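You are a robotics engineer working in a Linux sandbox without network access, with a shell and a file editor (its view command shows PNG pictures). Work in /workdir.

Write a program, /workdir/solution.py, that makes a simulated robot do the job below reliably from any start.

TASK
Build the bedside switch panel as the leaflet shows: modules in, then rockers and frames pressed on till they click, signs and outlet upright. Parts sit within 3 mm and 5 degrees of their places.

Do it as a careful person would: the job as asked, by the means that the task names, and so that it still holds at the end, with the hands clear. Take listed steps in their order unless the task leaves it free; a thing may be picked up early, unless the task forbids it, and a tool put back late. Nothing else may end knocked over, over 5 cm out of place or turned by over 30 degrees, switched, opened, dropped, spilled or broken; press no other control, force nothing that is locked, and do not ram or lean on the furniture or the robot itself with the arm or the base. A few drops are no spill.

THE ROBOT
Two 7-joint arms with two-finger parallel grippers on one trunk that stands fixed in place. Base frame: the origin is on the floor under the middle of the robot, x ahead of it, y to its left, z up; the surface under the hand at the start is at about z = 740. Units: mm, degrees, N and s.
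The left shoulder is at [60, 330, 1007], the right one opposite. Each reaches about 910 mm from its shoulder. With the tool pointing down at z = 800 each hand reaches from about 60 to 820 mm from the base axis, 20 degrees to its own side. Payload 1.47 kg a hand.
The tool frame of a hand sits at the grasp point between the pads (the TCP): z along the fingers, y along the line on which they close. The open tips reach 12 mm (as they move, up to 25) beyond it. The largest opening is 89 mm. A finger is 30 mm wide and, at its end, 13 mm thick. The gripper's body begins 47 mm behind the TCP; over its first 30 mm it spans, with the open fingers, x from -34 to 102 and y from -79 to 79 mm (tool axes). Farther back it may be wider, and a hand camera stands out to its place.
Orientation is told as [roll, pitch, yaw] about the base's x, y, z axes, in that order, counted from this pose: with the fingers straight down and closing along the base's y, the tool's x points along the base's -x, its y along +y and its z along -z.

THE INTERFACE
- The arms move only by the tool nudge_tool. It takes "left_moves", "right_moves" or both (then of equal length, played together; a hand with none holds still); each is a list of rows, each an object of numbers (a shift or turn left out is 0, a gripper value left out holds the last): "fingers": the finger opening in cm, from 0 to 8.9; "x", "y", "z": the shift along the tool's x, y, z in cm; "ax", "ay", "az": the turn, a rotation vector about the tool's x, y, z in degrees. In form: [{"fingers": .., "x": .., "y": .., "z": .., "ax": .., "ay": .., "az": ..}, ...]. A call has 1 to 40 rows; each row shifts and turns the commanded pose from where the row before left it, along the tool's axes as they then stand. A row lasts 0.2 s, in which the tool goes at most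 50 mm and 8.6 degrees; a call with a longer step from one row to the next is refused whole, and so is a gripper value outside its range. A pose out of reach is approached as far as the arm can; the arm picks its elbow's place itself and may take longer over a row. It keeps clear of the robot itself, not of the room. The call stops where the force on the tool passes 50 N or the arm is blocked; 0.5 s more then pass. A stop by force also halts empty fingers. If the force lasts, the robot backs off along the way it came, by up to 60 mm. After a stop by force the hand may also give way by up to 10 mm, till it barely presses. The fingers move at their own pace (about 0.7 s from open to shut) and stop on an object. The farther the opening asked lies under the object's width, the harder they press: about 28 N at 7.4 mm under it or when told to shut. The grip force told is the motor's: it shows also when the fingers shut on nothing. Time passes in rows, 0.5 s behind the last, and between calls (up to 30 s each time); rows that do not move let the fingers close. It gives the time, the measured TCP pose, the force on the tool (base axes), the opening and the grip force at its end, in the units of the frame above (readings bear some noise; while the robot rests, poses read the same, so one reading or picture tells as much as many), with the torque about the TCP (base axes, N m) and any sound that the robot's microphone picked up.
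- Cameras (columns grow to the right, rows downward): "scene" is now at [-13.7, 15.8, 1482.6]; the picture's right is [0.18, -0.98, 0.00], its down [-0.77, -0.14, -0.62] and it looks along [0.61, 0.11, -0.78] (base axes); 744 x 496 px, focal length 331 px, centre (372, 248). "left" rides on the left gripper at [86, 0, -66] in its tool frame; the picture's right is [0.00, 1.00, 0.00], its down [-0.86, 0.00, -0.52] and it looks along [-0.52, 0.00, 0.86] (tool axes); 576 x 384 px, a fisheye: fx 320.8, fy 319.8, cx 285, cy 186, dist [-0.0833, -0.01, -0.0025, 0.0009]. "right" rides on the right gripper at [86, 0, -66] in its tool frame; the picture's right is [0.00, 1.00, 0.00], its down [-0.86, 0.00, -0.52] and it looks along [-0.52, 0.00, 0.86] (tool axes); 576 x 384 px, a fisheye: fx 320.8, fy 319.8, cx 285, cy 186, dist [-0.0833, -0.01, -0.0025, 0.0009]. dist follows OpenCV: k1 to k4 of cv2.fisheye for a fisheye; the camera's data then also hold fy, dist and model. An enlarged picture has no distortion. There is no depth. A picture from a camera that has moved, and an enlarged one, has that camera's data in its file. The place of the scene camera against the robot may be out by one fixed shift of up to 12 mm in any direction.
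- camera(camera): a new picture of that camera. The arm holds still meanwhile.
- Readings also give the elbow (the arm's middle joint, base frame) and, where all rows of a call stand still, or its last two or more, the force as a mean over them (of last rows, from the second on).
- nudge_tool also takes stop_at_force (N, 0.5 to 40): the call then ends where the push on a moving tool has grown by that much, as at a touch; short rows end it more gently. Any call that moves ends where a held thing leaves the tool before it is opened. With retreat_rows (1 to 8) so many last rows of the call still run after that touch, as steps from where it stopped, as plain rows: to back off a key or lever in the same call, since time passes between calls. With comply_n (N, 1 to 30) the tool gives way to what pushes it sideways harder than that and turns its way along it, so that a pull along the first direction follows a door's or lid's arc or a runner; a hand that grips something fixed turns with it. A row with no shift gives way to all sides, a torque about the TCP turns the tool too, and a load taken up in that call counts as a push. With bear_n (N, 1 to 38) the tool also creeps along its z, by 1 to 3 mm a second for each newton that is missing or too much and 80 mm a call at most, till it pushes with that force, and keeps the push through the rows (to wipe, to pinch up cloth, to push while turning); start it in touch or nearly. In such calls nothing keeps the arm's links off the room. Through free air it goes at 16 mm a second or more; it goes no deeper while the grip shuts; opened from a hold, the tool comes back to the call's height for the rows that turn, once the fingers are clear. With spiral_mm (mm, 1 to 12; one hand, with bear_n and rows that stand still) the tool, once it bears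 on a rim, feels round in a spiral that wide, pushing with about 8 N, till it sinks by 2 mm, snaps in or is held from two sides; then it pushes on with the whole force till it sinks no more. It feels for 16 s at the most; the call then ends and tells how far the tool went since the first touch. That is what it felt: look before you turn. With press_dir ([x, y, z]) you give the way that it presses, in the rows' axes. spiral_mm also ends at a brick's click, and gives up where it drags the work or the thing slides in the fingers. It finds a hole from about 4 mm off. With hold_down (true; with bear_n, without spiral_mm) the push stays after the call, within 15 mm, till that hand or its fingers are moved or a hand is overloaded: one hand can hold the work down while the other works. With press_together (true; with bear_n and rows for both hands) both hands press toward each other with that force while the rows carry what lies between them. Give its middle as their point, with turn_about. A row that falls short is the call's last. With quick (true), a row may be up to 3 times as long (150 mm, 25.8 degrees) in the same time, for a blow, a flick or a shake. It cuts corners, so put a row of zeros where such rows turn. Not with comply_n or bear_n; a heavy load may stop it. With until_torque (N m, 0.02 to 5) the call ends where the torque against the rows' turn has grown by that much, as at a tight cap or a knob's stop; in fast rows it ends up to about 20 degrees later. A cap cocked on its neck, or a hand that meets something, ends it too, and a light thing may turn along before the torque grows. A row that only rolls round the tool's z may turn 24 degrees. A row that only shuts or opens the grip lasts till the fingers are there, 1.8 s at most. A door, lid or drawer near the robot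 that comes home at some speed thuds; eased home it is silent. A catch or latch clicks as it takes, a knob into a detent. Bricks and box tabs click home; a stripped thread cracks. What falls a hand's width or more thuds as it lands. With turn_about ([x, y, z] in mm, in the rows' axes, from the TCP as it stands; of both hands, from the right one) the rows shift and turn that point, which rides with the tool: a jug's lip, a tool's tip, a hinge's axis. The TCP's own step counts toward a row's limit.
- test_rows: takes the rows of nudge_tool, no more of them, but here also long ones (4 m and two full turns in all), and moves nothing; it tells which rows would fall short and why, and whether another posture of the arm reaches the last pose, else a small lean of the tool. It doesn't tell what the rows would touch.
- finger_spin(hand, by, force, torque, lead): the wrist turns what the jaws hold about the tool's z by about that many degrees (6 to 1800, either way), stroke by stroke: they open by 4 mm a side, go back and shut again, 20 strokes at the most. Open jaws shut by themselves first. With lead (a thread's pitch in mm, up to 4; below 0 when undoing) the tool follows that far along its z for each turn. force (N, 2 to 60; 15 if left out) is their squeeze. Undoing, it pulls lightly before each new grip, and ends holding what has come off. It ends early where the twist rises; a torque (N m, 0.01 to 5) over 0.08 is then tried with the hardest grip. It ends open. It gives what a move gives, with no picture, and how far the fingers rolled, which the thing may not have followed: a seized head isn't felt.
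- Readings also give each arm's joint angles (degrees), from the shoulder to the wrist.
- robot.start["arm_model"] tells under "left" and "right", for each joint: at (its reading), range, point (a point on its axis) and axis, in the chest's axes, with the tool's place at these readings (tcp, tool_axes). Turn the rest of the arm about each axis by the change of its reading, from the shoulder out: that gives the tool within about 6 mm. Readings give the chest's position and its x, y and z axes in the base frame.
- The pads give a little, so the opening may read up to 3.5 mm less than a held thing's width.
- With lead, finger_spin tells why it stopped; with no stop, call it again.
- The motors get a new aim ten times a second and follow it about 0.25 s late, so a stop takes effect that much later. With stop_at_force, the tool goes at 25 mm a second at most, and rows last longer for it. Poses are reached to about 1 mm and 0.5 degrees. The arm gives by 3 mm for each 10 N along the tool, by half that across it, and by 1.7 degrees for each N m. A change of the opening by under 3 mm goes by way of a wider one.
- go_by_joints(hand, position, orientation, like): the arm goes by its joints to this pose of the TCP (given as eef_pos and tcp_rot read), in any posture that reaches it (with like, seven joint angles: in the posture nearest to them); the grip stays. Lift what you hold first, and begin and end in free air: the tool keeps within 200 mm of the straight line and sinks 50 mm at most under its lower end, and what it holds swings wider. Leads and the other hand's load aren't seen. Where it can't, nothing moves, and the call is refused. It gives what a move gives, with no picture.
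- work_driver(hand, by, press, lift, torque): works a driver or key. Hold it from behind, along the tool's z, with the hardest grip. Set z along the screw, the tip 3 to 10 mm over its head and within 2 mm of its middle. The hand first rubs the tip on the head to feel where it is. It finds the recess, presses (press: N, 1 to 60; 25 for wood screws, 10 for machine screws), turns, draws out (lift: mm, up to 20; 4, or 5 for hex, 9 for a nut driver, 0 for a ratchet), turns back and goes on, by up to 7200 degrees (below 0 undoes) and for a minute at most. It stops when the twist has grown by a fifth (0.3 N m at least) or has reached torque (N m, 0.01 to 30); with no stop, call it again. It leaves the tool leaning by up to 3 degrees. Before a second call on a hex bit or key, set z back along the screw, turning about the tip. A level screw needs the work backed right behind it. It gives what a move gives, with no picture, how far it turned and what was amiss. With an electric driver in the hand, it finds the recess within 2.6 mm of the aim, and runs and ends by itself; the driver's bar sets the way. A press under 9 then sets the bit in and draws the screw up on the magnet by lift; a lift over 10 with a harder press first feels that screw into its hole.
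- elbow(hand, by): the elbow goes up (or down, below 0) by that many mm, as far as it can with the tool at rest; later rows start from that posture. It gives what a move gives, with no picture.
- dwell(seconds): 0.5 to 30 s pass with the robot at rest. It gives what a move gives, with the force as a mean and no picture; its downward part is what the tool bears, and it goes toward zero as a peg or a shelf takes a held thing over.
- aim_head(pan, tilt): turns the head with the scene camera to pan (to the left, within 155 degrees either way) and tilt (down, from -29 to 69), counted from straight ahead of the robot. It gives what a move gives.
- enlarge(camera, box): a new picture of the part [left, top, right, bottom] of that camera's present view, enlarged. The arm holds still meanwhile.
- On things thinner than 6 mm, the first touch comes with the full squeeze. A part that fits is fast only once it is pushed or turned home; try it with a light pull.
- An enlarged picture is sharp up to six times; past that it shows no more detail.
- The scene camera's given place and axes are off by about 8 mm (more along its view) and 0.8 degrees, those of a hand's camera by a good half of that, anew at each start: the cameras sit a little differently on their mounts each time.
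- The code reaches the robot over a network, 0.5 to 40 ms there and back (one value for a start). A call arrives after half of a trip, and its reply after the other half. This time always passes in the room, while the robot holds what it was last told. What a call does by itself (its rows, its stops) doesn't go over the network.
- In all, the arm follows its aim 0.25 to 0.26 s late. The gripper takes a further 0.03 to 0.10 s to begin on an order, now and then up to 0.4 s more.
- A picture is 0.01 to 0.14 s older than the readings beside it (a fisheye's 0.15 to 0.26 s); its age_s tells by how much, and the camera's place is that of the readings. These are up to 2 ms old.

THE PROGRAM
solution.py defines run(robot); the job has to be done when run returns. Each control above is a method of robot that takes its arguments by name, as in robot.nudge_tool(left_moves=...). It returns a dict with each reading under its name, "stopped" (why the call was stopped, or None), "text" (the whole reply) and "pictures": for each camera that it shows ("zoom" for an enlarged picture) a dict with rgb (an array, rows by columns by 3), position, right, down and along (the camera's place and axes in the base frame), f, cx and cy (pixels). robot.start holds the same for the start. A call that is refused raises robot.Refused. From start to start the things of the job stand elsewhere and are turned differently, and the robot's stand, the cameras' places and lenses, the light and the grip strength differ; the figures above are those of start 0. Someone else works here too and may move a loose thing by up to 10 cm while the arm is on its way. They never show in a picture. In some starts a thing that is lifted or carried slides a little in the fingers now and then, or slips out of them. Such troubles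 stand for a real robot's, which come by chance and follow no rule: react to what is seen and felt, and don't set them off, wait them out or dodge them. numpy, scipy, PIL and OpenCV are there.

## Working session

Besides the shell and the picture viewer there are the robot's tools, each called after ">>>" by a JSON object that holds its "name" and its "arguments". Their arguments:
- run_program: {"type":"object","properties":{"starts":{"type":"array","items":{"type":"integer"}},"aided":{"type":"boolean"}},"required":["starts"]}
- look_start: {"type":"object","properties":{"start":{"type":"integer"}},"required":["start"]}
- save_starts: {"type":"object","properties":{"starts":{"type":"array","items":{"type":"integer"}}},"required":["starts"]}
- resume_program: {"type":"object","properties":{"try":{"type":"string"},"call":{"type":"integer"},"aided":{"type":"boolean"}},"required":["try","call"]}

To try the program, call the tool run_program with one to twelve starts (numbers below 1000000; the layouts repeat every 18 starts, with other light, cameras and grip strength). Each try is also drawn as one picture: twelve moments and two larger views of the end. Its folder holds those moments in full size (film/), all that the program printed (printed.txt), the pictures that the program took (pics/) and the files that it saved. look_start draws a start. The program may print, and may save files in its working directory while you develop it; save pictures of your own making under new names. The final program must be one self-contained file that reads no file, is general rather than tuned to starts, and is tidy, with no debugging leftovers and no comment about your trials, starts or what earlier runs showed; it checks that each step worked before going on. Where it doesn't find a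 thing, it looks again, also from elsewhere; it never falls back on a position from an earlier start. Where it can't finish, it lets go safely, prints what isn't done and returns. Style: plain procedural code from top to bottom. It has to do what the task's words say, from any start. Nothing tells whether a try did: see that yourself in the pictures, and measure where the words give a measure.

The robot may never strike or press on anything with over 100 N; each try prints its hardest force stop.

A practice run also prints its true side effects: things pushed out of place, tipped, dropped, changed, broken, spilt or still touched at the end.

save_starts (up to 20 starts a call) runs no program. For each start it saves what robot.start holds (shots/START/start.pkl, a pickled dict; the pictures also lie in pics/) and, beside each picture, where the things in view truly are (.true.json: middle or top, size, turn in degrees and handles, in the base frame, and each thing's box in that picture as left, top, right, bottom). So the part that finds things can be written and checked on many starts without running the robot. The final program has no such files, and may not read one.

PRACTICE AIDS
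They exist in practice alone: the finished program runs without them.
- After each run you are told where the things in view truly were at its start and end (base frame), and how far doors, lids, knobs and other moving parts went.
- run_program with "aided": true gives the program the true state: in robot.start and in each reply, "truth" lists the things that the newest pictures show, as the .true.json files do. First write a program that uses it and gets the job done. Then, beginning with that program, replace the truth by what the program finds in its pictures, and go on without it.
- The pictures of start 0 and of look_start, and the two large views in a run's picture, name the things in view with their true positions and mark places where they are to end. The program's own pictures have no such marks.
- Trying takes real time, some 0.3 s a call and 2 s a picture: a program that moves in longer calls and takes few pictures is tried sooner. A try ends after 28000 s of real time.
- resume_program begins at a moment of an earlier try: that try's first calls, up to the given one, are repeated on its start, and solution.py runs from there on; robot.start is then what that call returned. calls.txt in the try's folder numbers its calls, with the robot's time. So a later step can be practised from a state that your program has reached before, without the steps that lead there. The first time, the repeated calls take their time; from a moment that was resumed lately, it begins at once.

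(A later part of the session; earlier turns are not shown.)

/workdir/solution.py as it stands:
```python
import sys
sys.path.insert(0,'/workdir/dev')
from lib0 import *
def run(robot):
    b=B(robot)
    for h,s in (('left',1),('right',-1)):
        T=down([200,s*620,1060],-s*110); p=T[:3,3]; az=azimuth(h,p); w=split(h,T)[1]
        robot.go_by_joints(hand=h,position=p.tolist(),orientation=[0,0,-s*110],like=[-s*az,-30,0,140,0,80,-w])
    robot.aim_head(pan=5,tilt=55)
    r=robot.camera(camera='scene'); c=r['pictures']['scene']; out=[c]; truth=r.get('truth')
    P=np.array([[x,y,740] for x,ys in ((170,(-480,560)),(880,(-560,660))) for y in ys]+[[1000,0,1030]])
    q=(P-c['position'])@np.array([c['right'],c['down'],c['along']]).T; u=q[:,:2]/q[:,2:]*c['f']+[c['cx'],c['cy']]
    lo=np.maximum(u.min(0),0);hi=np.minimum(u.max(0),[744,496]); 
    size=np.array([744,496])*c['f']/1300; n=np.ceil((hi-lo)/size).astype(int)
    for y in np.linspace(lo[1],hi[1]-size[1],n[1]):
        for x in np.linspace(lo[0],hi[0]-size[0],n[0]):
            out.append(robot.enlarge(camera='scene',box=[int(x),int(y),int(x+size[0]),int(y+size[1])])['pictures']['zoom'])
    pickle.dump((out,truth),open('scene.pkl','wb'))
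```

View /workdir/pics/m.png

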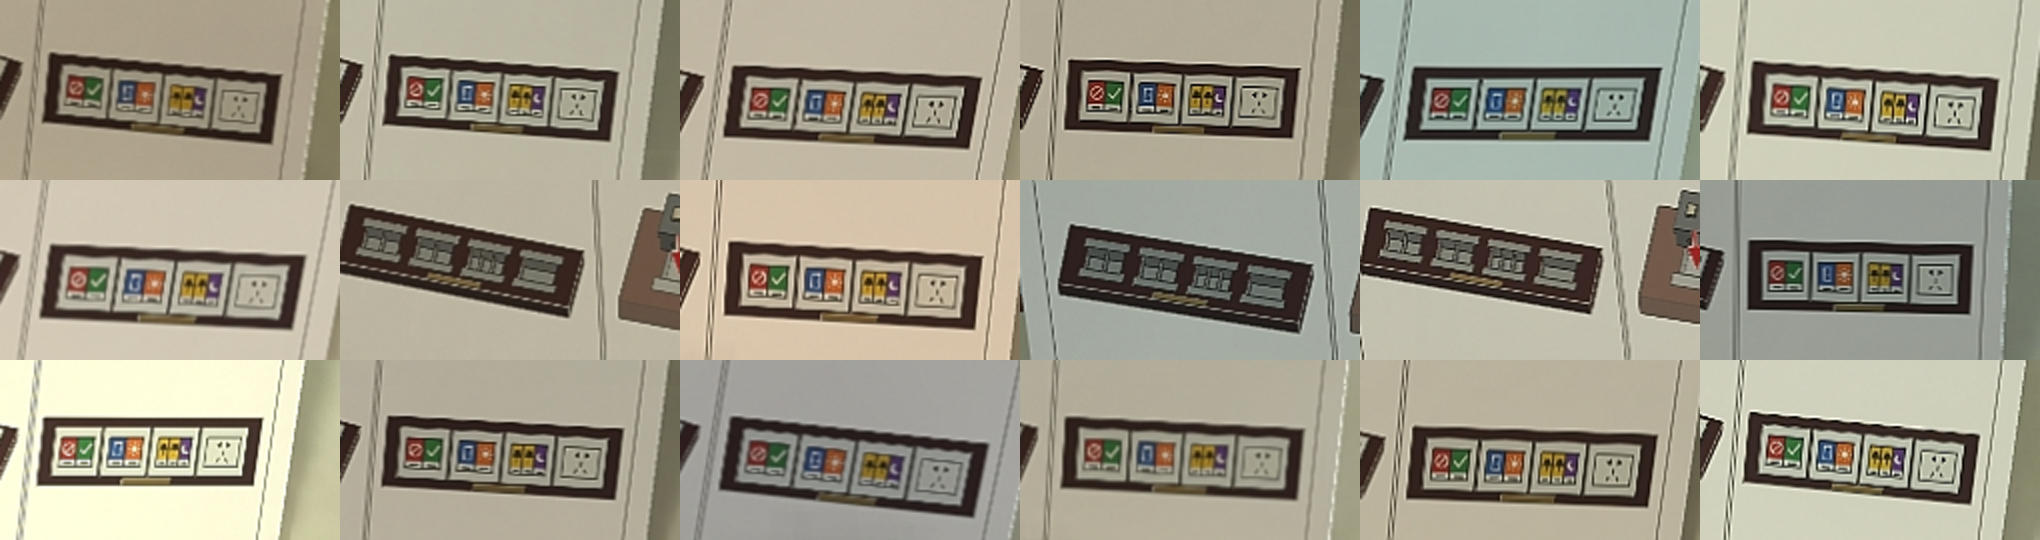

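```bash
cd /workdir; cat > src/01_head.py <<'E'
"""Builds the bedside switch panel: modules in, then rockers, then frames pressed on.

The head camera finds the panel and the parts. The hand cameras, calibrated on the panel, measure
each part before it is gripped, in the fingers over its place, and again once it is in. A part
that leans, lies, is hemmed in or is out of one hand's reach is first put down on a free spot.

Units are mm, degrees, N and s; a pose is a 4 x 4 matrix. The axes of the panel and of each part
are: x to the right, y toward the upper edge, z out of the face.
"""
import itertools
import math
from types import SimpleNamespace as Record

import cv2
import numpy as np
from numpy.lib.stride_tricks import sliding_window_view
from scipy.optimize import least_squares
from scipy.spatial.transform import Rotation


# ---------------------------------------------------------------- geometry

X, Y, Z = np.eye(3)
CORNERS = np.array(list(itertools.product((0, 1), repeat=3)))


def turn(vector):
    return cv2.Rodrigues(np.radians(np.asarray(vector, float)))[0]


def turn_vector(axes):
    return Rotation.from_matrix(axes[:3, :3]).as_rotvec(degrees=True)


def pose(place=(0, 0, 0), axes=np.eye(3)):
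    result = np.eye(4)
    result[:3, :3], result[:3, 3] = axes[:3, :3], place
    return result


def inverse(at):
    return pose(-at[:3, :3].T @ at[:3, 3], at[:3, :3].T)


def moved(at, points):
    return points @ at[:3, :3].T + at[:3, 3]


def shifted(at, by):
    return pose(at[:3, 3] + by, at)


def length(vectors):
    return np.linalg.norm(vectors, axis=-1)


def wrapped(angle):
    return (angle + 180) % 360 - 180


def bearing(vector):
    return math.degrees(math.atan2(vector[1], vector[0]))


def angle_between(first, second):
    return math.degrees(math.atan2(length(np.cross(first, second)), np.dot(first, second)))


def block(width, depth, low, high, x=0.0, y=0.0):
    """A box along the axes, as its lowest and highest corner."""
    return np.array([[x - width / 2, y - depth / 2, low], [x + width / 2, y + depth / 2, high]])


def corners(blocks):
    return np.reshape(blocks, (-1, 2, 3))[:, CORNERS, [0, 1, 2]].reshape(-1, 3)


def edges(*blocks):
    """The edges of boxes or flat rectangles, each as its two ends."""
    pairs = [(a, b) for a in range(8) for b in range(a) if a ^ b in (1, 2, 4)]
    found = np.unique(np.concatenate([corners(one)[pairs] for one in blocks]), axis=0)
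    return found[length(found[:, 0] - found[:, 1]) > 0]


def hidden(points, eyes, blocks):
    """For each eye, which of the points lie behind one of the blocks."""
    rays = (np.asarray(eyes)[..., None, :] - points + 1e-6).astype(np.float32)
    result = np.zeros(rays.shape[:-1], bool)
    for low, high in blocks:
        first = (low + 0.02 - points).astype(np.float32) / rays
        second = (high - 0.02 - points).astype(np.float32) / rays
        enter, leave = np.minimum(first, second).max(-1), np.maximum(first, second).min(-1)
        result |= (enter < leave) & (leave > 0) & (enter < 1)
    return result
E
cat > src/02_models.py <<'E'


# ---------------------------------------------------------------- the things and the leaflet's plan

TABLE_TOP, MAT_TOP, PANEL_TOP = 740.0, 750.0, 778.0
BAYS = (-133.5, -44.5, 44.5, 133.5)


def shape(painted, lines, spacing=4.0):
    """A thing to look for: sample points along its lines and on the faces of its painted blocks."""
    points, ways, shares = [], [], []
    for start, end in lines:
        size = length(end - start)
        count = max(1, round(size / spacing))
        points += [start + (end - start) * (k + 0.5) / count for k in range(count)]
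        ways += [(end - start) / size] * count
        shares += [size / count] * count
    spots, facings, paints = [], [], []
    for paint, (low, high) in painted:
        for axis, side in itertools.product(range(3), (0, 1)) if paint else ():
            size = np.where(np.arange(3) == axis, 1, high - low)
            counts = np.ceil(size / (1.6 * spacing)).astype(int)
            if size.min() >= 1:
                grid = low + (np.indices(counts).reshape(3, -1).T + 0.5) / counts * size
                grid[:, axis] = (low, high)[side][axis]
                spots += list(grid)
                facings += [np.eye(3)[axis] * size.prod() / len(grid)] * len(grid)
                paints += [PAINTS.index(paint)] * len(grid)
    blocks = np.array([one for _, one in painted]).reshape(-1, 2, 3)
    return Record(blocks=blocks, corners=corners(blocks), points=np.array(points), ways=np.array(ways),
                  shares=np.array(shares), spots=np.reshape(spots, (-1, 3)),
                  facings=np.reshape(facings, (-1, 3)), paints=np.array(paints, int))


def part_shape(family, painted, lines, hull, grip):
    """A part also has a hull, and the block of it by which it is gripped."""
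    result = shape(painted, lines)
    result.family, result.hull, result.grip = family, np.array(hull), grip
    result.middle = np.array([0, 0, result.hull[:, 1, 2].max() / 2])
    return result


def switch_module(width):
    body, flange, toggle = block(width - 2.4, 41.5, 0, 22), block(width, 49, 22, 30), block(8, 14, 30, 34)
    return part_shape("module", [("grey", body), ("grey", flange), ("cream", toggle)],
                      edges(body, flange, toggle), [body, flange, toggle], flange)


def outlet_module():
    body, face = block(57, 41.5, 0, 22), block(60, 50, 22, 36)
    slots = [block(2.5, 8.5, 36, 36, 0, -2)] + [block(4.5, 7, 36, 36, x, 13) for x in (-7.5, 7.5)]
    slants = [[[side * 6 + gap, -10, 36], [side * 10 + gap, -17.5, 36]] for side in (-1, 1) for gap in (-1.3, 1.3)]
    holes = [("dark", one + [[0, 0, 0], [0, 0, 0.1]]) for one in slots]
    return part_shape("outlet", [("grey", body), ("white", face)] + holes,
                      np.concatenate([edges(body, face, *slots), slants]), [body, face], face)


def rocker(width, colour):
    plate, sign, dash = block(width, 50, 0, 8), block(width, 38, 7.9, 8.1, 0, 6), block(width / 2, 3, 7.9, 8.1, 0, -19.5)
    border = [[[-width / 2, -13, 8.1], [width / 2, -13, 8.1]]]
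    prints = edges(block(width / 2, 3, 8.1, 8.1, 0, -19.5), block(9, 15, 0, 0))
    return part_shape("rocker", [("white", plate), (colour, sign), ("dark", dash)],
                      np.concatenate([edges(plate), border, prints]), [plate], plate)


def cover_frame():
    bars = [block(86, 17.5, 0, 12, 0, y) for y in (-34.25, 34.25)] + [block(12.5, 86, 0, 12, x) for x in (-36.75, 36.75)]
    outside = block(86, 86, 0, 12)
    return part_shape("frame", [("white", bar) for bar in bars], edges(outside, block(61, 51, 0, 12)), bars, outside)


PAINTS = ("grey", "cream", "white", "dark", "red", "green", "blue", "orange", "yellow", "purple")
SHAPES = {
    "wide module": switch_module(29.5), "narrow module": switch_module(19.3), "outlet": outlet_module(),
    "red rocker": rocker(30, "red"), "green rocker": rocker(30, "green"), "blue rocker": rocker(30, "blue"),
    "orange rocker": rocker(30, "orange"), "yellow rocker": rocker(20, "yellow"),
    "purple rocker": rocker(20, "purple"), "frame": cover_frame()}

PANEL_BODY = block(395, 118, -28, 0)
RAILS = [block(72, 15.3, 0, 0, x, y) for x in BAYS for y in (-30.25, 30.25)]
LABEL = block(88, 11, 0, 0, 0, -51)
PANEL = shape([(None, PANEL_BODY)], edges(*RAILS, LABEL, block(395, 118, 0, 0)))
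MAT_BODY = block(790, 280, -10, 0)
MAT = shape([], edges(block(790, 280, 0, 0), block(778, 268, 0, 0)), 10)
E
cat > src/03_vision.py <<'E'


# ---------------------------------------------------------------- pictures

DOWNWARD = np.diag([1.0, -1.0, -1.0])
MAP_SCALE = 1.5


def logarithm(rgb):
    return np.log(rgb.astype(np.float32) + 20)


def view_of(picture):
    """A picture with its pinhole camera. It is kept as logarithms, so that shade only adds a constant."""
    u, _, v = np.linalg.svd(np.array([picture["right"], picture["down"], picture["along"]]).T)
    return Record(image=logarithm(picture["rgb"]), eye=pose(picture["position"], u @ v), f=picture["f"],
                  centre=np.array([picture["cx"], picture["cy"]]) - 0.5, screens=[], white=np.zeros(3))


def project(view, points):
    local = (points - view.eye[:3, 3]) @ view.eye[:3, :3]
    return local[..., :2] / np.maximum(local[..., 2:], 1e-3) * view.f + view.centre


def rays(view, pixels):
    local = np.concatenate([(pixels - view.centre) / view.f, np.ones_like(pixels[..., :1])], -1)
    return local @ view.eye[:3, :3].T


def on_level(view, pixels, level):
    ways = rays(view, np.asarray(pixels, float))
    return view.eye[:3, 3] + ways * (level - view.eye[2, 3]) / ways[..., 2:]


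def lens(view):
    return np.array([[view.f, 0, view.centre[0]], [0, view.f, view.centre[1]], [0, 0, 1]])


def redrawn(view, axes, f, centre, size):
    """The view as another camera at the same place would see it; not a number where it shows nothing."""
    result = Record(**{**vars(view), "eye": pose(view.eye[:3, 3], axes), "f": f, "centre": np.asarray(centre, float)})
    warp = lens(result) @ axes.T @ view.eye[:3, :3] @ np.linalg.inv(lens(view))
    result.image = cv2.warpPerspective(view.image, warp, tuple(int(n) for n in size), borderValue=(np.nan,) * 3)
    return result


def from_above(view, middle, reach, scale=MAP_SCALE):
    """The view redrawn so that the level plane through the middle shows true to scale."""
    offset = (middle - view.eye[:3, 3]) @ DOWNWARD
    half = np.ceil(np.broadcast_to(reach, 2) * scale)
    fineness = view.f / length(offset) / scale
    if fineness > 1.5:
        view = Record(**{**vars(view), "image": cv2.GaussianBlur(view.image, (0, 0), 0.35 * fineness)})
    return redrawn(view, DOWNWARD, scale * offset[2], half - scale * offset[:2], 2 * half + 1)


def stitched(whole, tiles):
    """One sharp view from enlarged tiles, each brought to the exposure of the whole picture."""
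    f = tiles[0].f
    centres = np.array([tile.centre * f / tile.f for tile in tiles])
    centre = centres.max(0)
    size = centre - centres.min(0) + tiles[0].image.shape[1::-1]
    result = redrawn(whole, whole.eye[:3, :3], f, centre, size)
    for tile in tiles:
        image = redrawn(tile, whole.eye[:3, :3], f, centre, size).image
        gain = np.nanmedian((result.image - image)[::4, ::4], axis=(0, 1))
        np.copyto(result.image, image + gain.astype(np.float32), where=np.isfinite(image))
    return result


def sample(image, pixels):
    pixels = pixels.astype(np.float32)
    return cv2.remap(image, pixels[..., 0], pixels[..., 1], cv2.INTER_LINEAR, borderValue=(np.nan,) * 3)


def in_sight(view, thing, at, points):
    """Which of a thing's points neither the thing itself nor one of the view's screens hides."""
    eye = view.eye[:3, 3]
    clear = ~hidden(points, moved(inverse(at), eye), thing.blocks)
    for place, blocks in view.screens:
        clear &= ~hidden(moved(inverse(place) @ at, points), moved(inverse(place), eye), blocks)
    return clear


def match_edges(view, thing, at, radius):
    """Pairs a thing's edge points with the picture's nearest edges, at most a radius (mm) away.

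    Gives the points, the normals of the planes through the camera and those edges, and weights."""
    clear = in_sight(view, thing, at, thing.points)
    points, ways, shares = thing.points[clear], thing.ways[clear], thing.shares[clear]
    if len(points) == 0:
        return points, points, shares
    pixels = project(view, moved(at, points))
    along = project(view, moved(at, points + ways)) - pixels
    scales = view.f / length(moved(at, points) - view.eye[:3, 3])
    along /= length(along)[:, None] + 1e-9
    across = along[:, ::-1] * [1, -1]
    spans = np.maximum(radius * scales, 2.0)
    steps = np.arange(-math.ceil(min(spans.max(), 40)) - 3, math.ceil(min(spans.max(), 40)) + 3.1, 0.5)
    lines = pixels[:, None] + steps[:, None] * across[:, None]
    strides = (along * np.maximum(0.4 * scales, 0.8)[:, None])[:, None]
    profiles = np.mean([sample(view.image, lines + k * strides) for k in (-2, -1, 0, 1, 2)], axis=0)
    slope = np.gradient(np.exp(-0.5 * (np.arange(-5, 6) / 1.6) ** 2) / 4)[None]
    strengths = np.nan_to_num(length(cv2.filter2D(profiles, -1, slope))) * 2
    peaks = (strengths > np.roll(strengths, 1, 1)) & (strengths >= np.roll(strengths, -1, 1))
    peaks &= (np.abs(steps) <= spans[:, None]) & (strengths > 0.012)
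    merits = peaks * np.sqrt(np.minimum(strengths, 0.25)) * np.exp(-(steps / spans[:, None]) ** 2)
    best, rows = merits.argmax(1), np.arange(len(points))
    before, peak, after = (strengths[rows, best + k] for k in (-1, 0, 1))
    offsets = steps[best] + 0.25 * (before - after) / np.minimum(before - 2 * peak + after, -1e-9)
    found = merits[rows, best] > 0
    spots = (pixels + offsets[:, None] * across)[found]
    normals = np.cross(rays(view, spots), rays(view, spots + along[found]))
    return points[found], normals / length(normals)[:, None], (shares * np.minimum(peak / 0.06, 1))[found]


def fit(thing, guess, views, radii, spread, anchor=np.eye(4), level=None):
    """Moves a thing from a guessed pose till its edges lie on those of the views.

    The spread tells how far it may shift and turn along the axes of the anchor, a pose in the thing's
    frame. A level (height, spread) tells where its lowest corner rests."""
    base, state = guess @ anchor, np.zeros(6)
    spread = np.asarray(spread, float)
    at = guess
    for radius in radii:
        matches = [(view.eye[:3, 3], view.f, *match_edges(view, thing, at, radius)) for view in views]
        for _ in range(3):
            pivot = moved(at, anchor[:3, 3])
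            rows, misses = [np.diag(1 / spread)], [state / spread]
            for eye, f, points, normals, weights in matches:
                places = moved(at, points)
                miss = ((places - eye) * normals).sum(1)
                noise = np.maximum(radius / 3, 0.6 * length(places - eye) / f)
                weights = np.sqrt(weights / 8 / (1 + (miss / noise) ** 2) ** 2) / noise
                rows.append(levers(base, places - pivot, normals) * weights[:, None])
                misses.append(miss * weights)
            if level:
                places = moved(at, thing.corners)
                lowest = places[places[:, 2] < places[:, 2].min() + 1.5].mean(0)
                rows.append(levers(base, (lowest - pivot)[None], Z[None]) / level[1])
                misses.append([(places[:, 2].min() - level[0]) / level[1]])
            state -= np.linalg.lstsq(np.concatenate(rows), np.concatenate(misses), rcond=None)[0]
            at = base @ pose(state[:3], turn(state[3:])) @ inverse(anchor)
    return at


def levers(axes, arms, normals):
    """How fast points leave their planes as a thing shifts along the axes and turns about them."""
    return np.hstack([normals @ axes[:3, :3], np.radians(np.cross(arms, normals) @ axes[:3, :3])])


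def agreement(view, thing, at, within):
    """The share of a thing's edges in sight that the picture shows at their place."""
    points, normals, weights = match_edges(view, thing, at, 1.5 * within)
    close = np.abs(((moved(at, points) - view.eye[:3, 3]) * normals).sum(1)) < within
    shown = np.isfinite(sample(view.image, project(view, moved(at, thing.points))[None])[0, :, 0])
    return weights[close].sum() / max(thing.shares[shown & in_sight(view, thing, at, thing.points)].sum(), 40)
E
cat > dev/build.sh <<'E'
cd /workdir; cat src/0*.py > dev/sol.py; [ "$1" = "final" ] && cp dev/sol.py solution.py; wc -l dev/sol.py
E
cat > dev/tools.py <<'E'
import sys,glob,pickle,json,time
sys.path.insert(0,'/workdir/dev')
from sol import *
np.set_printoptions(suppress=True,precision=2,linewidth=170)
def scene(s):
    out,_=pickle.load(open(glob.glob(f'/workdir/runs/01[123]_start{s}/scene.pkl')[0],'rb'))
    tiles=out[1:]
    return stitched(view_of(out[0]),[view_of(t) for t in tiles])
def rgb(view,gain=0): return np.nan_to_num(np.exp(view.image+gain)-20).clip(0,255).astype(np.uint8)
def draw(im,view,thing,at,col=(255,0,255),k=1,r=1):
    ok=in_sight(view,thing,at,thing.points)
    for u in project(view,moved(at,thing.points[ok])): cv2.circle(im,tuple(np.round(((u+.5)*k-.5)*16).astype(int).clip(-1e6,1e6).astype(int).tolist()),int(r*16),col,-1,cv2.LINE_AA,4)
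def save(name,im): cv2.imwrite('/workdir/pics/'+name,np.ascontiguousarray(im[...,::-1]))
def grid(ims,cols):
    h=max(i.shape[0] for i in ims);w=max(i.shape[1] for i in ims); W=np.zeros((h*((len(ims)+cols-1)//cols),w*cols,3),np.uint8)
    for k,i in enumerate(ims): W[k//cols*h:k//cols*h+i.shape[0],k%cols*w:k%cols*w+i.shape[1]]=i
    return W
def truth(s):
    out=[]
    for c in ('scene','left','right'):
        for t in json.load(open(f'/workdir/shots/{s%18}/pics/000_{c}.true.json'))['things']:
            if not any(o['name']==t['name'] and o['centre']==t['centre'] for o in out): out.append(t)
    return out
def show(at): return f"{np.round(at[:3,3],1)} yaw {bearing(at[:3,0]):.1f} up {np.round(at[:3,2],2)}"
E
cat > src/04_find.py <<'E'


def rough_panel(view):
    """Where the panel is in a view: a dark red plate with light rails and a yellow label."""
    scale = 0.25
    above = from_above(view, np.array([520, 60, PANEL_TOP]), (520, 720), 4 * scale)
    image = cv2.resize(above.image, None, fx=0.25, fy=0.25, interpolation=cv2.INTER_AREA)
    image = np.nan_to_num(np.dstack([image[..., 1] - image[..., 2], image[..., 0] - image[..., 1], image[..., 1] / 2]))
    best = []
    for yaw in range(0, 360, 4):
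        pattern = np.zeros((111, 111, 3), np.float32)
        mask = np.zeros((111, 111), np.float32)
        for canvas, blocks, colour in ((mask, [PANEL_BODY], 1), (pattern, [PANEL_BODY], (0, 0.6, 0)),
                                       (pattern, RAILS, (0, 0, 0.6)), (pattern, [LABEL], (0.6, 0.1, 0.6))):
            for one in blocks:
                outline = (corners(one) @ turn(Z * yaw).T @ DOWNWARD)[:, :2] * scale + 55
                cv2.fillConvexPoly(canvas, cv2.convexHull(np.round(outline * 8).astype(np.int32)), colour, shift=3)
        pattern -= mask[..., None] * pattern.sum((0, 1)) / mask.sum()
        _, score, _, spot = cv2.minMaxLoc(cv2.matchTemplate(image, pattern, cv2.TM_CCORR))
        best.append((score / mask.sum(), yaw, spot))
    score, yaw, spot = max(best)
    return pose(on_level(above, (np.array(spot) + 55.375) * 4, PANEL_TOP), turn(Z * yaw)), score
E
sh dev/build.sh; cat > dev/t1.py <<'E'
from tools import *
ims=[]
for s in list(range(18))+[18,23,30]:
    t=time.time(); v=scene(s); t1=time.time(); P,sc=rough_panel(v); t2=time.time()
    Q=fit(PANEL,P,[v],(8,6,4,3),(10,10,12,1,1,4))
    Q=fit(PANEL,Q,[v],(2,1.5,1),(10,10,12,1,1,4))
    print(s,round(sc,3),show(P),show(Q),round(agreement(v,PANEL,Q,1),2),np.round([t1-t,t2-t1,time.time()-t2],2))
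    if s in (0,9):
        a=from_above(v,Q[:3,3]+[70,0,0],(260,450),2); im=rgb(a); draw(im,a,PANEL,Q); ims.append(np.rot90(im))
save('m.png',np.vstack(ims))
E
cd dev; python3 t1.py
```

```text
357 dev/sol.py
0 0.087 [229.5 522.5 778. ] yaw 28.0 up [0. 0. 1.] [233.5 525.2 774.8] yaw 27.4 up [-0.  0.  1.] 0.09 [0.98 1.2  0.07]
1 0.077 [473.5  98.5 778. ] yaw -92.0 up [0. 0. 1.] [469.   96.1 785.2] yaw -90.4 up [ 0.01 -0.    1.  ] 0.95 [0.97 1.4  0.08]
2 0.088 [225.5 518.5 778. ] yaw 28.0 up [0. 0. 1.] [224.7 517.7 775.9] yaw 27.7 up [0.01 0.   1.  ] 0.04 [1.01 1.35 0.07]
3 0.083 [225.5 518.5 778. ] yaw 28.0 up [0. 0. 1.] [225.8 518.3 777.3] yaw 27.7 up [-0. -0.  1.] 0.07 [0.9  1.36 0.07]
4 0.091 [225.5 518.5 778. ] yaw 28.0 up [0. 0. 1.] [225.8 516.8 784.9] yaw 27.9 up [-0.01  0.    1.  ] 0.06 [0.93 1.27 0.08]
5 0.088 [229.5 522.5 778. ] yaw 28.0 up [0. 0. 1.] [227.7 522.4 778.7] yaw 27.7 up [-0. -0.  1.] 0.11 [0.96 1.62 0.1 ]
6 0.085 [225.5 518.5 778. ] yaw 28.0 up [0. 0. 1.] [226.9 517.6 777.2] yaw 27.8 up [-0.01  0.    1.  ] 0.06 [1.03 1.35 0.09]
7 0.081 [225.5 518.5 778. ] yaw 28.0 up [0. 0. 1.] [221.7 514.2 782. ] yaw 27.6 up [-0. -0.  1.] 0.06 [1.09 1.6  0.07]
8 0.082 [225.5 518.5 778. ] yaw 28.0 up [0. 0. 1.] [226.6 521.4 776.3] yaw 27.8 up [0.01 0.   1.  ] 0.11 [0.84 1.23 0.07]
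9 0.087 [229.5 522.5 778. ] yaw 28.0 up [0. 0. 1.] [226.1 519.2 784.2] yaw 27.4 up [ 0.01 -0.    1.  ] 0.07 [0.81 1.23 0.09]
10 0.08 [221.5 518.5 778. ] yaw 28.0 up [0. 0. 1.] [216.5 514.3 784.5] yaw 27.4 up [ 0.   -0.01  1.  ] 0.11 [0.87 1.19 0.07]
11 0.085 [225.5 518.5 778. ] yaw 28.0 up [0. 0. 1.] [225.1 520.9 777.1] yaw 27.5 up [-0.  0.  1.] 0.09 [0.8  1.22 0.07]
12 0.092 [225.5 518.5 778. ] yaw 28.0 up [0. 0. 1.] [228.1 520.  776.3] yaw 28.3 up [0.01 0.01 1.  ] 0.11 [1.02 1.32 0.08]
13 0.087 [221.5 518.5 778. ] yaw 28.0 up [0. 0. 1.] [221.5 517.3 780.7] yaw 28.5 up [0. 0. 1.] 0.08 [1.   1.33 0.07]
14 0.086 [229.5 522.5 778. ] yaw 28.0 up [0. 0. 1.] [228.9 520.5 780.7] yaw 28.7 up [0. 0. 1.] 0.08 [0.99 1.44 0.08]
15 0.086 [225.5 518.5 778. ] yaw 28.0 up [0. 0. 1.] [225.4 517.  778.9] yaw 28.0 up [-0. -0.  1.] 0.09 [1.19 1.82 0.12]
16 0.083 [225.5 518.5 778. ] yaw 28.0 up [0. 0. 1.] [227.8 522.4 772.7] yaw 28.4 up [0.   0.01 1.  ] 0.08 [1.11 1.75 0.13]
17 0.087 [225.5 518.5 778. ] yaw 28.0 up [0. 0. 1.] [226.5 518.4 777.4] yaw 28.9 up [ 0.01 -0.01  1.  ] 0.08 [1.15 1.61 0.1 ]
18 0.083 [229.5 522.5 778. ] yaw 28.0 up [0. 0. 1.] [229.1 522.3 778. ] yaw 27.9 up [0.   0.01 1.  ] 0.06 [0.53 1.67 0.11]
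23 0.086 [225.5 518.5 778. ] yaw 28.0 up [0. 0. 1.] [223.7 516.3 779.3] yaw 28.4 up [ 0. -0.  1.] 0.08 [0.55 1.68 0.11]
30 0.089 [229.5 518.5 778. ] yaw 28.0 up [0. 0. 1.] [230.9 520.  775. ] yaw 28.5 up [0. 0. 1.] 0.13 [0.55 1.65 0.11]
```

```bash
cd /workdir; cat > src/04_find.py <<'E'


def rough_panel(view):
    """Where the panel is in a view: a red plate but for its bays and its label."""
    scale = 0.25
    above = from_above(view, np.array([520, 60, PANEL_TOP]), (520, 720), 4 * scale)
    redness = np.clip(np.nan_to_num(above.image[..., 0] - above.image[..., 1]) / 0.25 - 1, 0, 1)
    redness = cv2.resize(redness, None, fx=0.25, fy=0.25, interpolation=cv2.INTER_AREA)
    layers = [(PANEL_BODY, 1), (LABEL, -3)] + [(block(60, 76, 0, 0, x), -1.2) for x in BAYS]
    best = []
    for yaw in range(0, 360, 4):
        pattern = np.zeros((111, 111), np.float32)
        for one, worth in layers:
            outline = (corners(one) @ turn(Z * yaw).T @ DOWNWARD)[:, :2] * scale + 55
            cv2.fillConvexPoly(pattern, cv2.convexHull(np.round(outline * 8).astype(np.int32)), worth, shift=3)
        _, score, _, spot = cv2.minMaxLoc(cv2.matchTemplate(redness, pattern, cv2.TM_CCORR))
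        best.append((score, yaw, spot))
    score, yaw, spot = max(best)
    return pose(on_level(above, (np.array(spot) + 55.375) * 4, PANEL_TOP), turn(Z * yaw)), score
E
sh dev/build.sh; cd dev; python3 t1.py
```

```text
354 dev/sol.py
0 1141.22 [425.5 150.5 778. ] yaw -88.0 up [0. 0. 1.] [430.8 153.  773.2] yaw -89.2 up [ 0.02 -0.    1.  ] 0.97 [1.27 0.46 0.09]
1 1228.14 [473.5  98.5 778. ] yaw -92.0 up [0. 0. 1.] [469.   96.1 785.2] yaw -90.4 up [ 0.01 -0.    1.  ] 0.95 [1.35 0.51 0.16]
2 1028.018 [325.5 -61.5 778. ] yaw -88.0 up [0. 0. 1.] [328.3 -63.9 773. ] yaw -89.9 up [0.02 0.   1.  ] 0.97 [1.35 0.58 0.17]
3 1185.5 [433.5  94.5 778. ] yaw -92.0 up [0. 0. 1.] [429.7  93.4 786.2] yaw -90.1 up [ 0.01 -0.    1.  ] 0.98 [1.28 0.5  0.11]
4 854.564 [333.5 -61.5 778. ] yaw -88.0 up [0. 0. 1.] [332.3 -61.9 786.6] yaw -89.4 up [ 0.01 -0.    1.  ] 0.96 [1.15 0.39 0.11]
5 1023.906 [321.5  82.5 778. ] yaw -92.0 up [0. 0. 1.] [320.1  80.9 780. ] yaw -90.5 up [0.02 0.   1.  ] 0.96 [1.06 0.46 0.11]
6 1189.481 [341.5 -41.5 778. ] yaw -88.0 up [0. 0. 1.] [332.7 -41.4 793.5] yaw -89.1 up [-0.   -0.01  1.  ] 0.96 [1.16 0.42 0.08]
7 1266.098 [429.5 102.5 778. ] yaw -92.0 up [0. 0. 1.] [423.8 100.4 787. ] yaw -90.3 up [ 0.01 -0.02  1.  ] 0.96 [0.91 0.32 0.08]
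8 1200.731 [325.5  90.5 778. ] yaw -88.0 up [0. 0. 1.] [323.9  90.  786.8] yaw -89.5 up [0.01 0.   1.  ] 0.96 [0.94 0.48 0.14]
9 1038.654 [393.5 126.5 778. ] yaw -92.0 up [0. 0. 1.] [391.9 126.2 785. ] yaw -90.0 up [-0. -0.  1.] 0.96 [1.14 0.5  0.14]
10 1136.865 [417.5  98.5 778. ] yaw -88.0 up [0. 0. 1.] [419.8  98.  777.1] yaw -89.2 up [0.01 0.01 1.  ] 0.95 [0.99 0.37 0.08]
11 1094.082 [493.5 134.5 778. ] yaw -92.0 up [0. 0. 1.] [492.2 134.3 784.4] yaw -90.0 up [-0. -0.  1.] 0.97 [0.85 0.55 0.14]
12 1264.671 [553.5  -5.5 778. ] yaw -92.0 up [0. 0. 1.] [547.8  -5.4 787.1] yaw -89.5 up [-0.01 -0.01  1.  ] 0.96 [1.15 0.58 0.14]
13 1159.448 [417.5  22.5 778. ] yaw -92.0 up [0. 0. 1.] [417.1  21.6 782.5] yaw -90.2 up [0.01 0.   1.  ] 0.97 [1.32 0.61 0.15]
14 1092.235 [325.5  22.5 778. ] yaw -92.0 up [0. 0. 1.] [319.4  20.9 793.3] yaw -90.4 up [0.01 0.01 1.  ] 0.98 [1.61 0.76 0.14]
15 1175.518 [421.5 130.5 778. ] yaw -88.0 up [0. 0. 1.] [419.9 129.2 785.2] yaw -89.9 up [0.01 0.   1.  ] 0.98 [1.7  0.61 0.19]
16 1217.257 [385.5  -1.5 778. ] yaw -88.0 up [0. 0. 1.] [379.3  -2.6 793.4] yaw -89.6 up [-0.    0.01  1.  ] 0.97 [1.6  0.6  0.13]
17 1138.385 [433.5 122.5 778. ] yaw -92.0 up [0. 0. 1.] [435.9 123.1 778. ] yaw -90.6 up [ 0.01 -0.    1.  ] 0.97 [1.37 0.62 0.18]
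18 1190.606 [437.5 130.5 778. ] yaw -92.0 up [0. 0. 1.] [432.5 129.7 788.7] yaw -89.9 up [ 0.01 -0.    1.  ] 0.95 [0.86 0.72 0.14]
23 1081.993 [313.5  78.5 778. ] yaw -92.0 up [0. 0. 1.] [308.6  77.6 788.1] yaw -90.5 up [ 0.01 -0.    1.  ] 0.95 [1.07 0.65 0.18]
30 1304.771 [553.5 -25.5 778. ] yaw -88.0 up [0. 0. 1.] [537.6 -22.7 798. ] yaw -89.5 up [-0.01  0.01  1.  ] 0.96 [0.74 0.58 0.17]
```

View /workdir/pics/m.png

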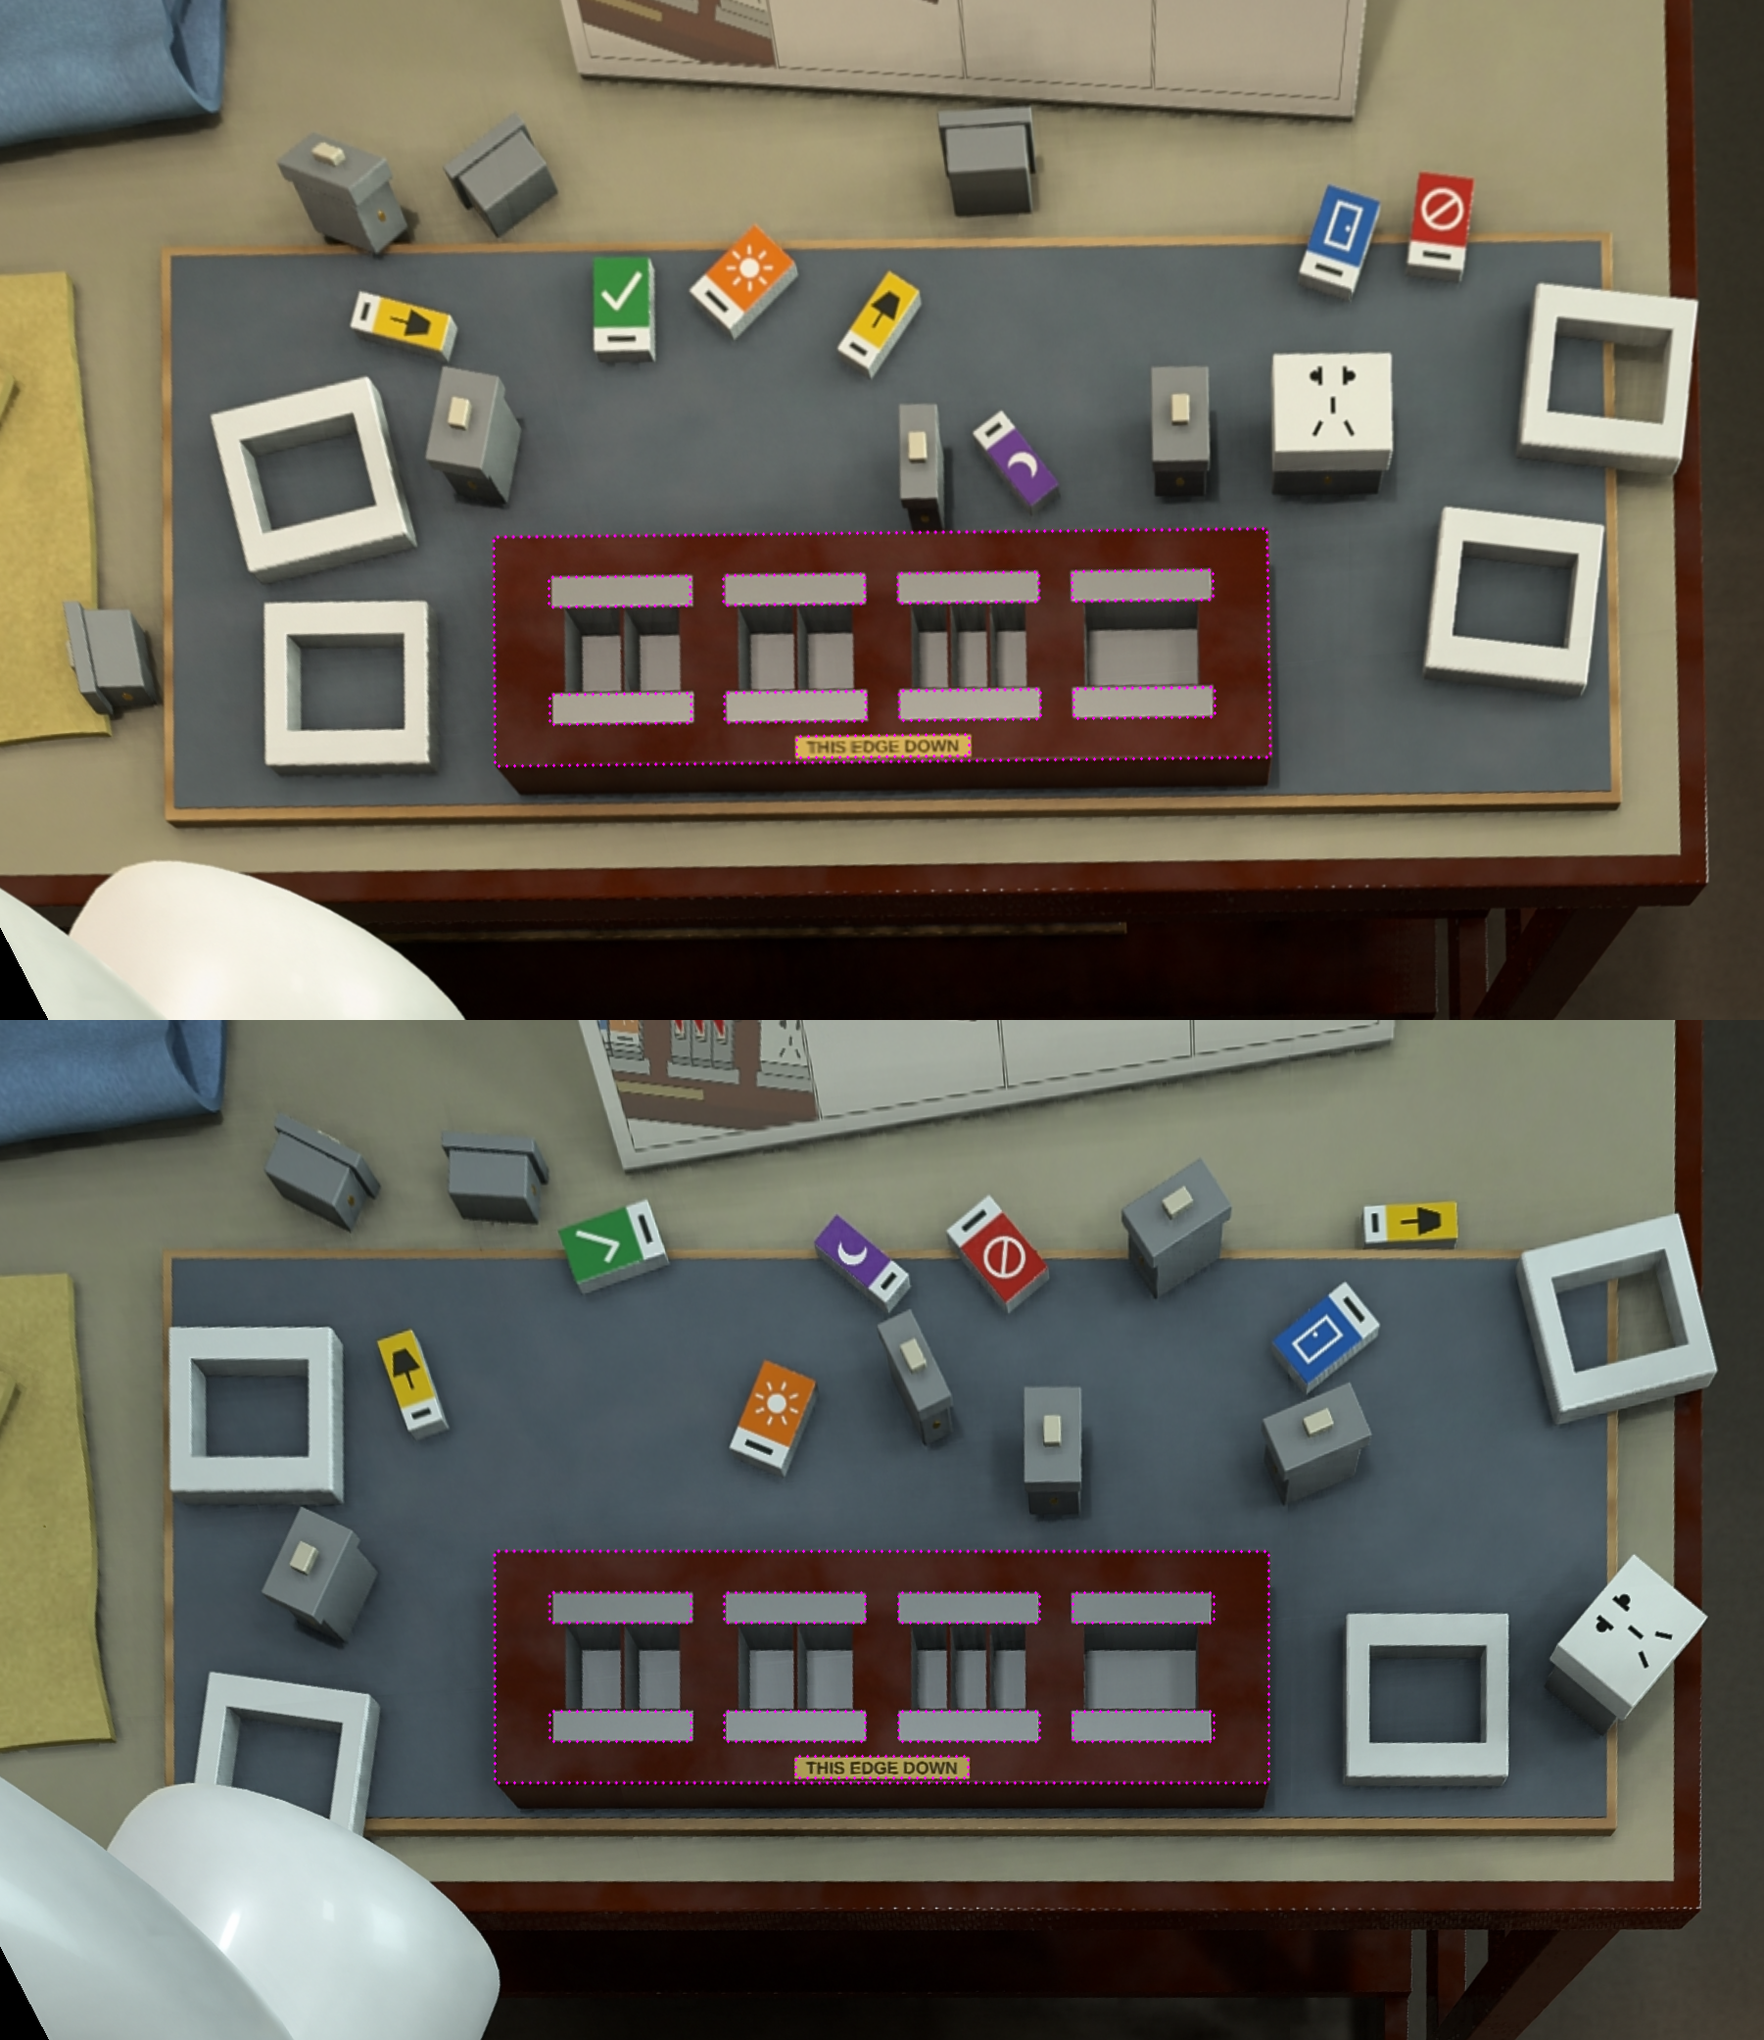

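```bash
cd /workdir; cat >> dev/tools.py <<'E'
def aligned(s):
    v=scene(s); P,_=rough_panel(v)
    Q=fit(PANEL,P,[v],(8,6,4,3),(10,10,12,1,1,4)); Q=fit(PANEL,Q,[v],(2,1.5,1),(10,10,12,1,1,4))
    K=pose([Q[0,3],Q[1,3],PANEL_TOP],turn(Z*-90)); v.eye=K@inverse(Q)@v.eye
    return v,K
def lines_shape(lines,counts,blocks=()):
    P=[];W=[];S=[]
    for (a,b),n in zip(lines,counts):
        a=np.array(a,float);b=np.array(b,float)
        P+=[a+(b-a)*(k+.5)/n for k in range(n)];W+=[(b-a)/length(b-a)]*n;S+=[length(b-a)/n]*n
    return Record(points=np.array(P),ways=np.array(W),shares=np.array(S),blocks=np.array(blocks).reshape(-1,2,3),corners=np.zeros((1,3)))
def rect(x0,x1,y0,y1,z): return [[(x0,y0,z),(x1,y0,z)],[(x0,y1,z),(x1,y1,z)],[(x0,y0,z),(x0,y1,z)],[(x1,y0,z),(x1,y1,z)]]
def fit_dims(fn,d0,cases,radii,sig=3,spacing=4):
    """fn(d)->(lines,blocks); cases=[(view,pose)] with fixed poses"""
    d=np.array(d0,float); counts=[max(1,round(length(np.subtract(b,a))/spacing)) for a,b in fn(d)[0]]
    for r in radii:
        sh=lines_shape(fn(d)[0],counts,fn(d)[1]); obs=[]
        for v,at in cases:
            p,n,w=match_edges(v,sh,at,r); idx=length(p[:,None]-sh.points).argmin(1) if len(p) else np.zeros(0,int); obs.append((idx,n,w))
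        def res(e):
            P=lines_shape(fn(e)[0],counts).points
            return np.concatenate([((moved(at,P[i])-v.eye[:3,3])*n).sum(1)*np.sqrt(w/spacing) for (v,at),(i,n,w) in zip(cases,obs)]+[(e-d0)/sig*.2])
        d=least_squares(res,d,loss='cauchy',f_scale=r/3).x
    return d,np.median(np.abs(res(d)))
E
cat > dev/t2.py <<'E'
from tools import *
ims=[]
for s in list(range(18))+[18,23,30]:
    v,K=aligned(s)
    d,e=fit_dims(lambda d:(rect(*d,0),[]),[-197.5,197.5,-59,59],[(v,K)],(2,1.5,1))
    l,e=fit_dims(lambda d:(rect(*d,0),[]),[-44,44,-56.5,-45.5],[(v,K)],(1.5,1,1))
    m,e=fit_dims(lambda d:(rect(*d,-28),[]),[-378,378,-70,212],[(v,K)],(8,6,4,2,1.5,1))
    print(s,d,l,m,round(e,2))
    if s in (0,4,8,9):
        a=from_above(v,K[:3,3]+[500,0,-38],(350,450),1); im=rgb(a); ims.append(np.rot90(im))
save('m.png',grid(ims,2))
E
cd dev; python3 t2.py
```

```text
0 [-197.51  197.55  -59.14   58.95] [-44.71  45.03 -56.72 -45.45] [-381.13  380.74  -69.76  210.87] 0.13
1 [-197.51  197.5   -59.21   58.92] [-44.82  44.53 -56.58 -45.63] [-380.41  380.4   -69.72  211.57] 0.14
2 [-197.52  197.51  -59.03   59.09] [-44.57  44.54 -56.87 -45.93] [-379.72  381.1   -69.4   208.36] 0.11
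3 [-197.51  197.51  -59.08   59.  ] [-44.7   44.44 -56.64 -45.85] [-380.3   380.5   -69.54  212.98] 0.12
4 [-197.53  197.49  -59.05   59.09] [-44.52  44.56 -56.89 -45.99] [-379.82  380.81  -69.47  212.55] 0.09
5 [-197.49  197.53  -59.03   59.14] [-44.7   44.34 -56.91 -46.02] [-381.54  380.24  -69.37  217.59] 0.14
6 [-197.51  197.51  -59.02   58.95] [-44.9   44.58 -56.98 -45.72] [-379.47  381.57  -69.54  213.47] 0.07
7 [-197.5   197.52  -59.11   58.92] [-44.76  44.7  -56.71 -45.62] [-380.61  380.4   -69.62  211.89] 0.14
8 [-197.5   197.53  -59.04   59.08] [-44.78  44.38 -56.92 -45.96] [-380.3   380.11  -69.46  210.13] 0.09
9 [-197.51  197.51  -59.09   58.98] [-44.66  44.67 -56.83 -45.84] [-380.58  380.63  -69.61  215.34] 0.13
10 [-197.48  197.54  -59.07   59.  ] [-44.82  44.27 -56.65 -45.79] [-380.19  380.16  -69.56  214.08] 0.1
11 [-197.52  197.51  -59.19   58.87] [-44.66  44.61 -56.63 -45.72] [-380.7   380.37  -69.74  205.98] 0.11
12 [-197.52  197.49  -59.25   58.89] [-44.61  44.57 -56.54 -45.6 ] [-379.83  380.59  -69.75  213.06] 0.09
13 [-197.52  197.49  -59.08   58.97] [-44.71  44.58 -56.64 -45.75] [-379.95  380.82  -69.6   214.7 ] 0.07
14 [-197.49  197.53  -59.03   58.92] [-44.57  45.   -57.05 -45.74] [-380.73  380.73  -69.57  206.4 ] 0.13
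15 [-197.5   197.5   -59.1    58.96] [-44.73  44.96 -56.85 -45.53] [-380.67  380.91  -69.65  211.22] 0.11
16 [-197.51  197.5   -59.05   59.05] [-44.6   44.53 -56.75 -45.86] [-380.01  380.58  -69.47  214.01] 0.07
17 [-197.5   197.52  -59.09   58.99] [-44.71  44.37 -56.71 -45.83] [-380.47  380.26  -69.56  213.27] 0.11
18 [-197.49  197.51  -59.1    58.93] [-45.05  44.28 -56.6  -45.59] [-379.94  380.34  -69.62  210.19] 0.08
23 [-197.51  197.51  -59.03   58.96] [-44.88  44.59 -57.   -45.79] [-381.34  380.85  -69.54  216.24] 0.13
30 [-197.51  197.49  -59.25   58.89] [-44.68  44.62 -56.56 -45.57] [-379.91  380.59  -69.77  215.86] 0.1
```

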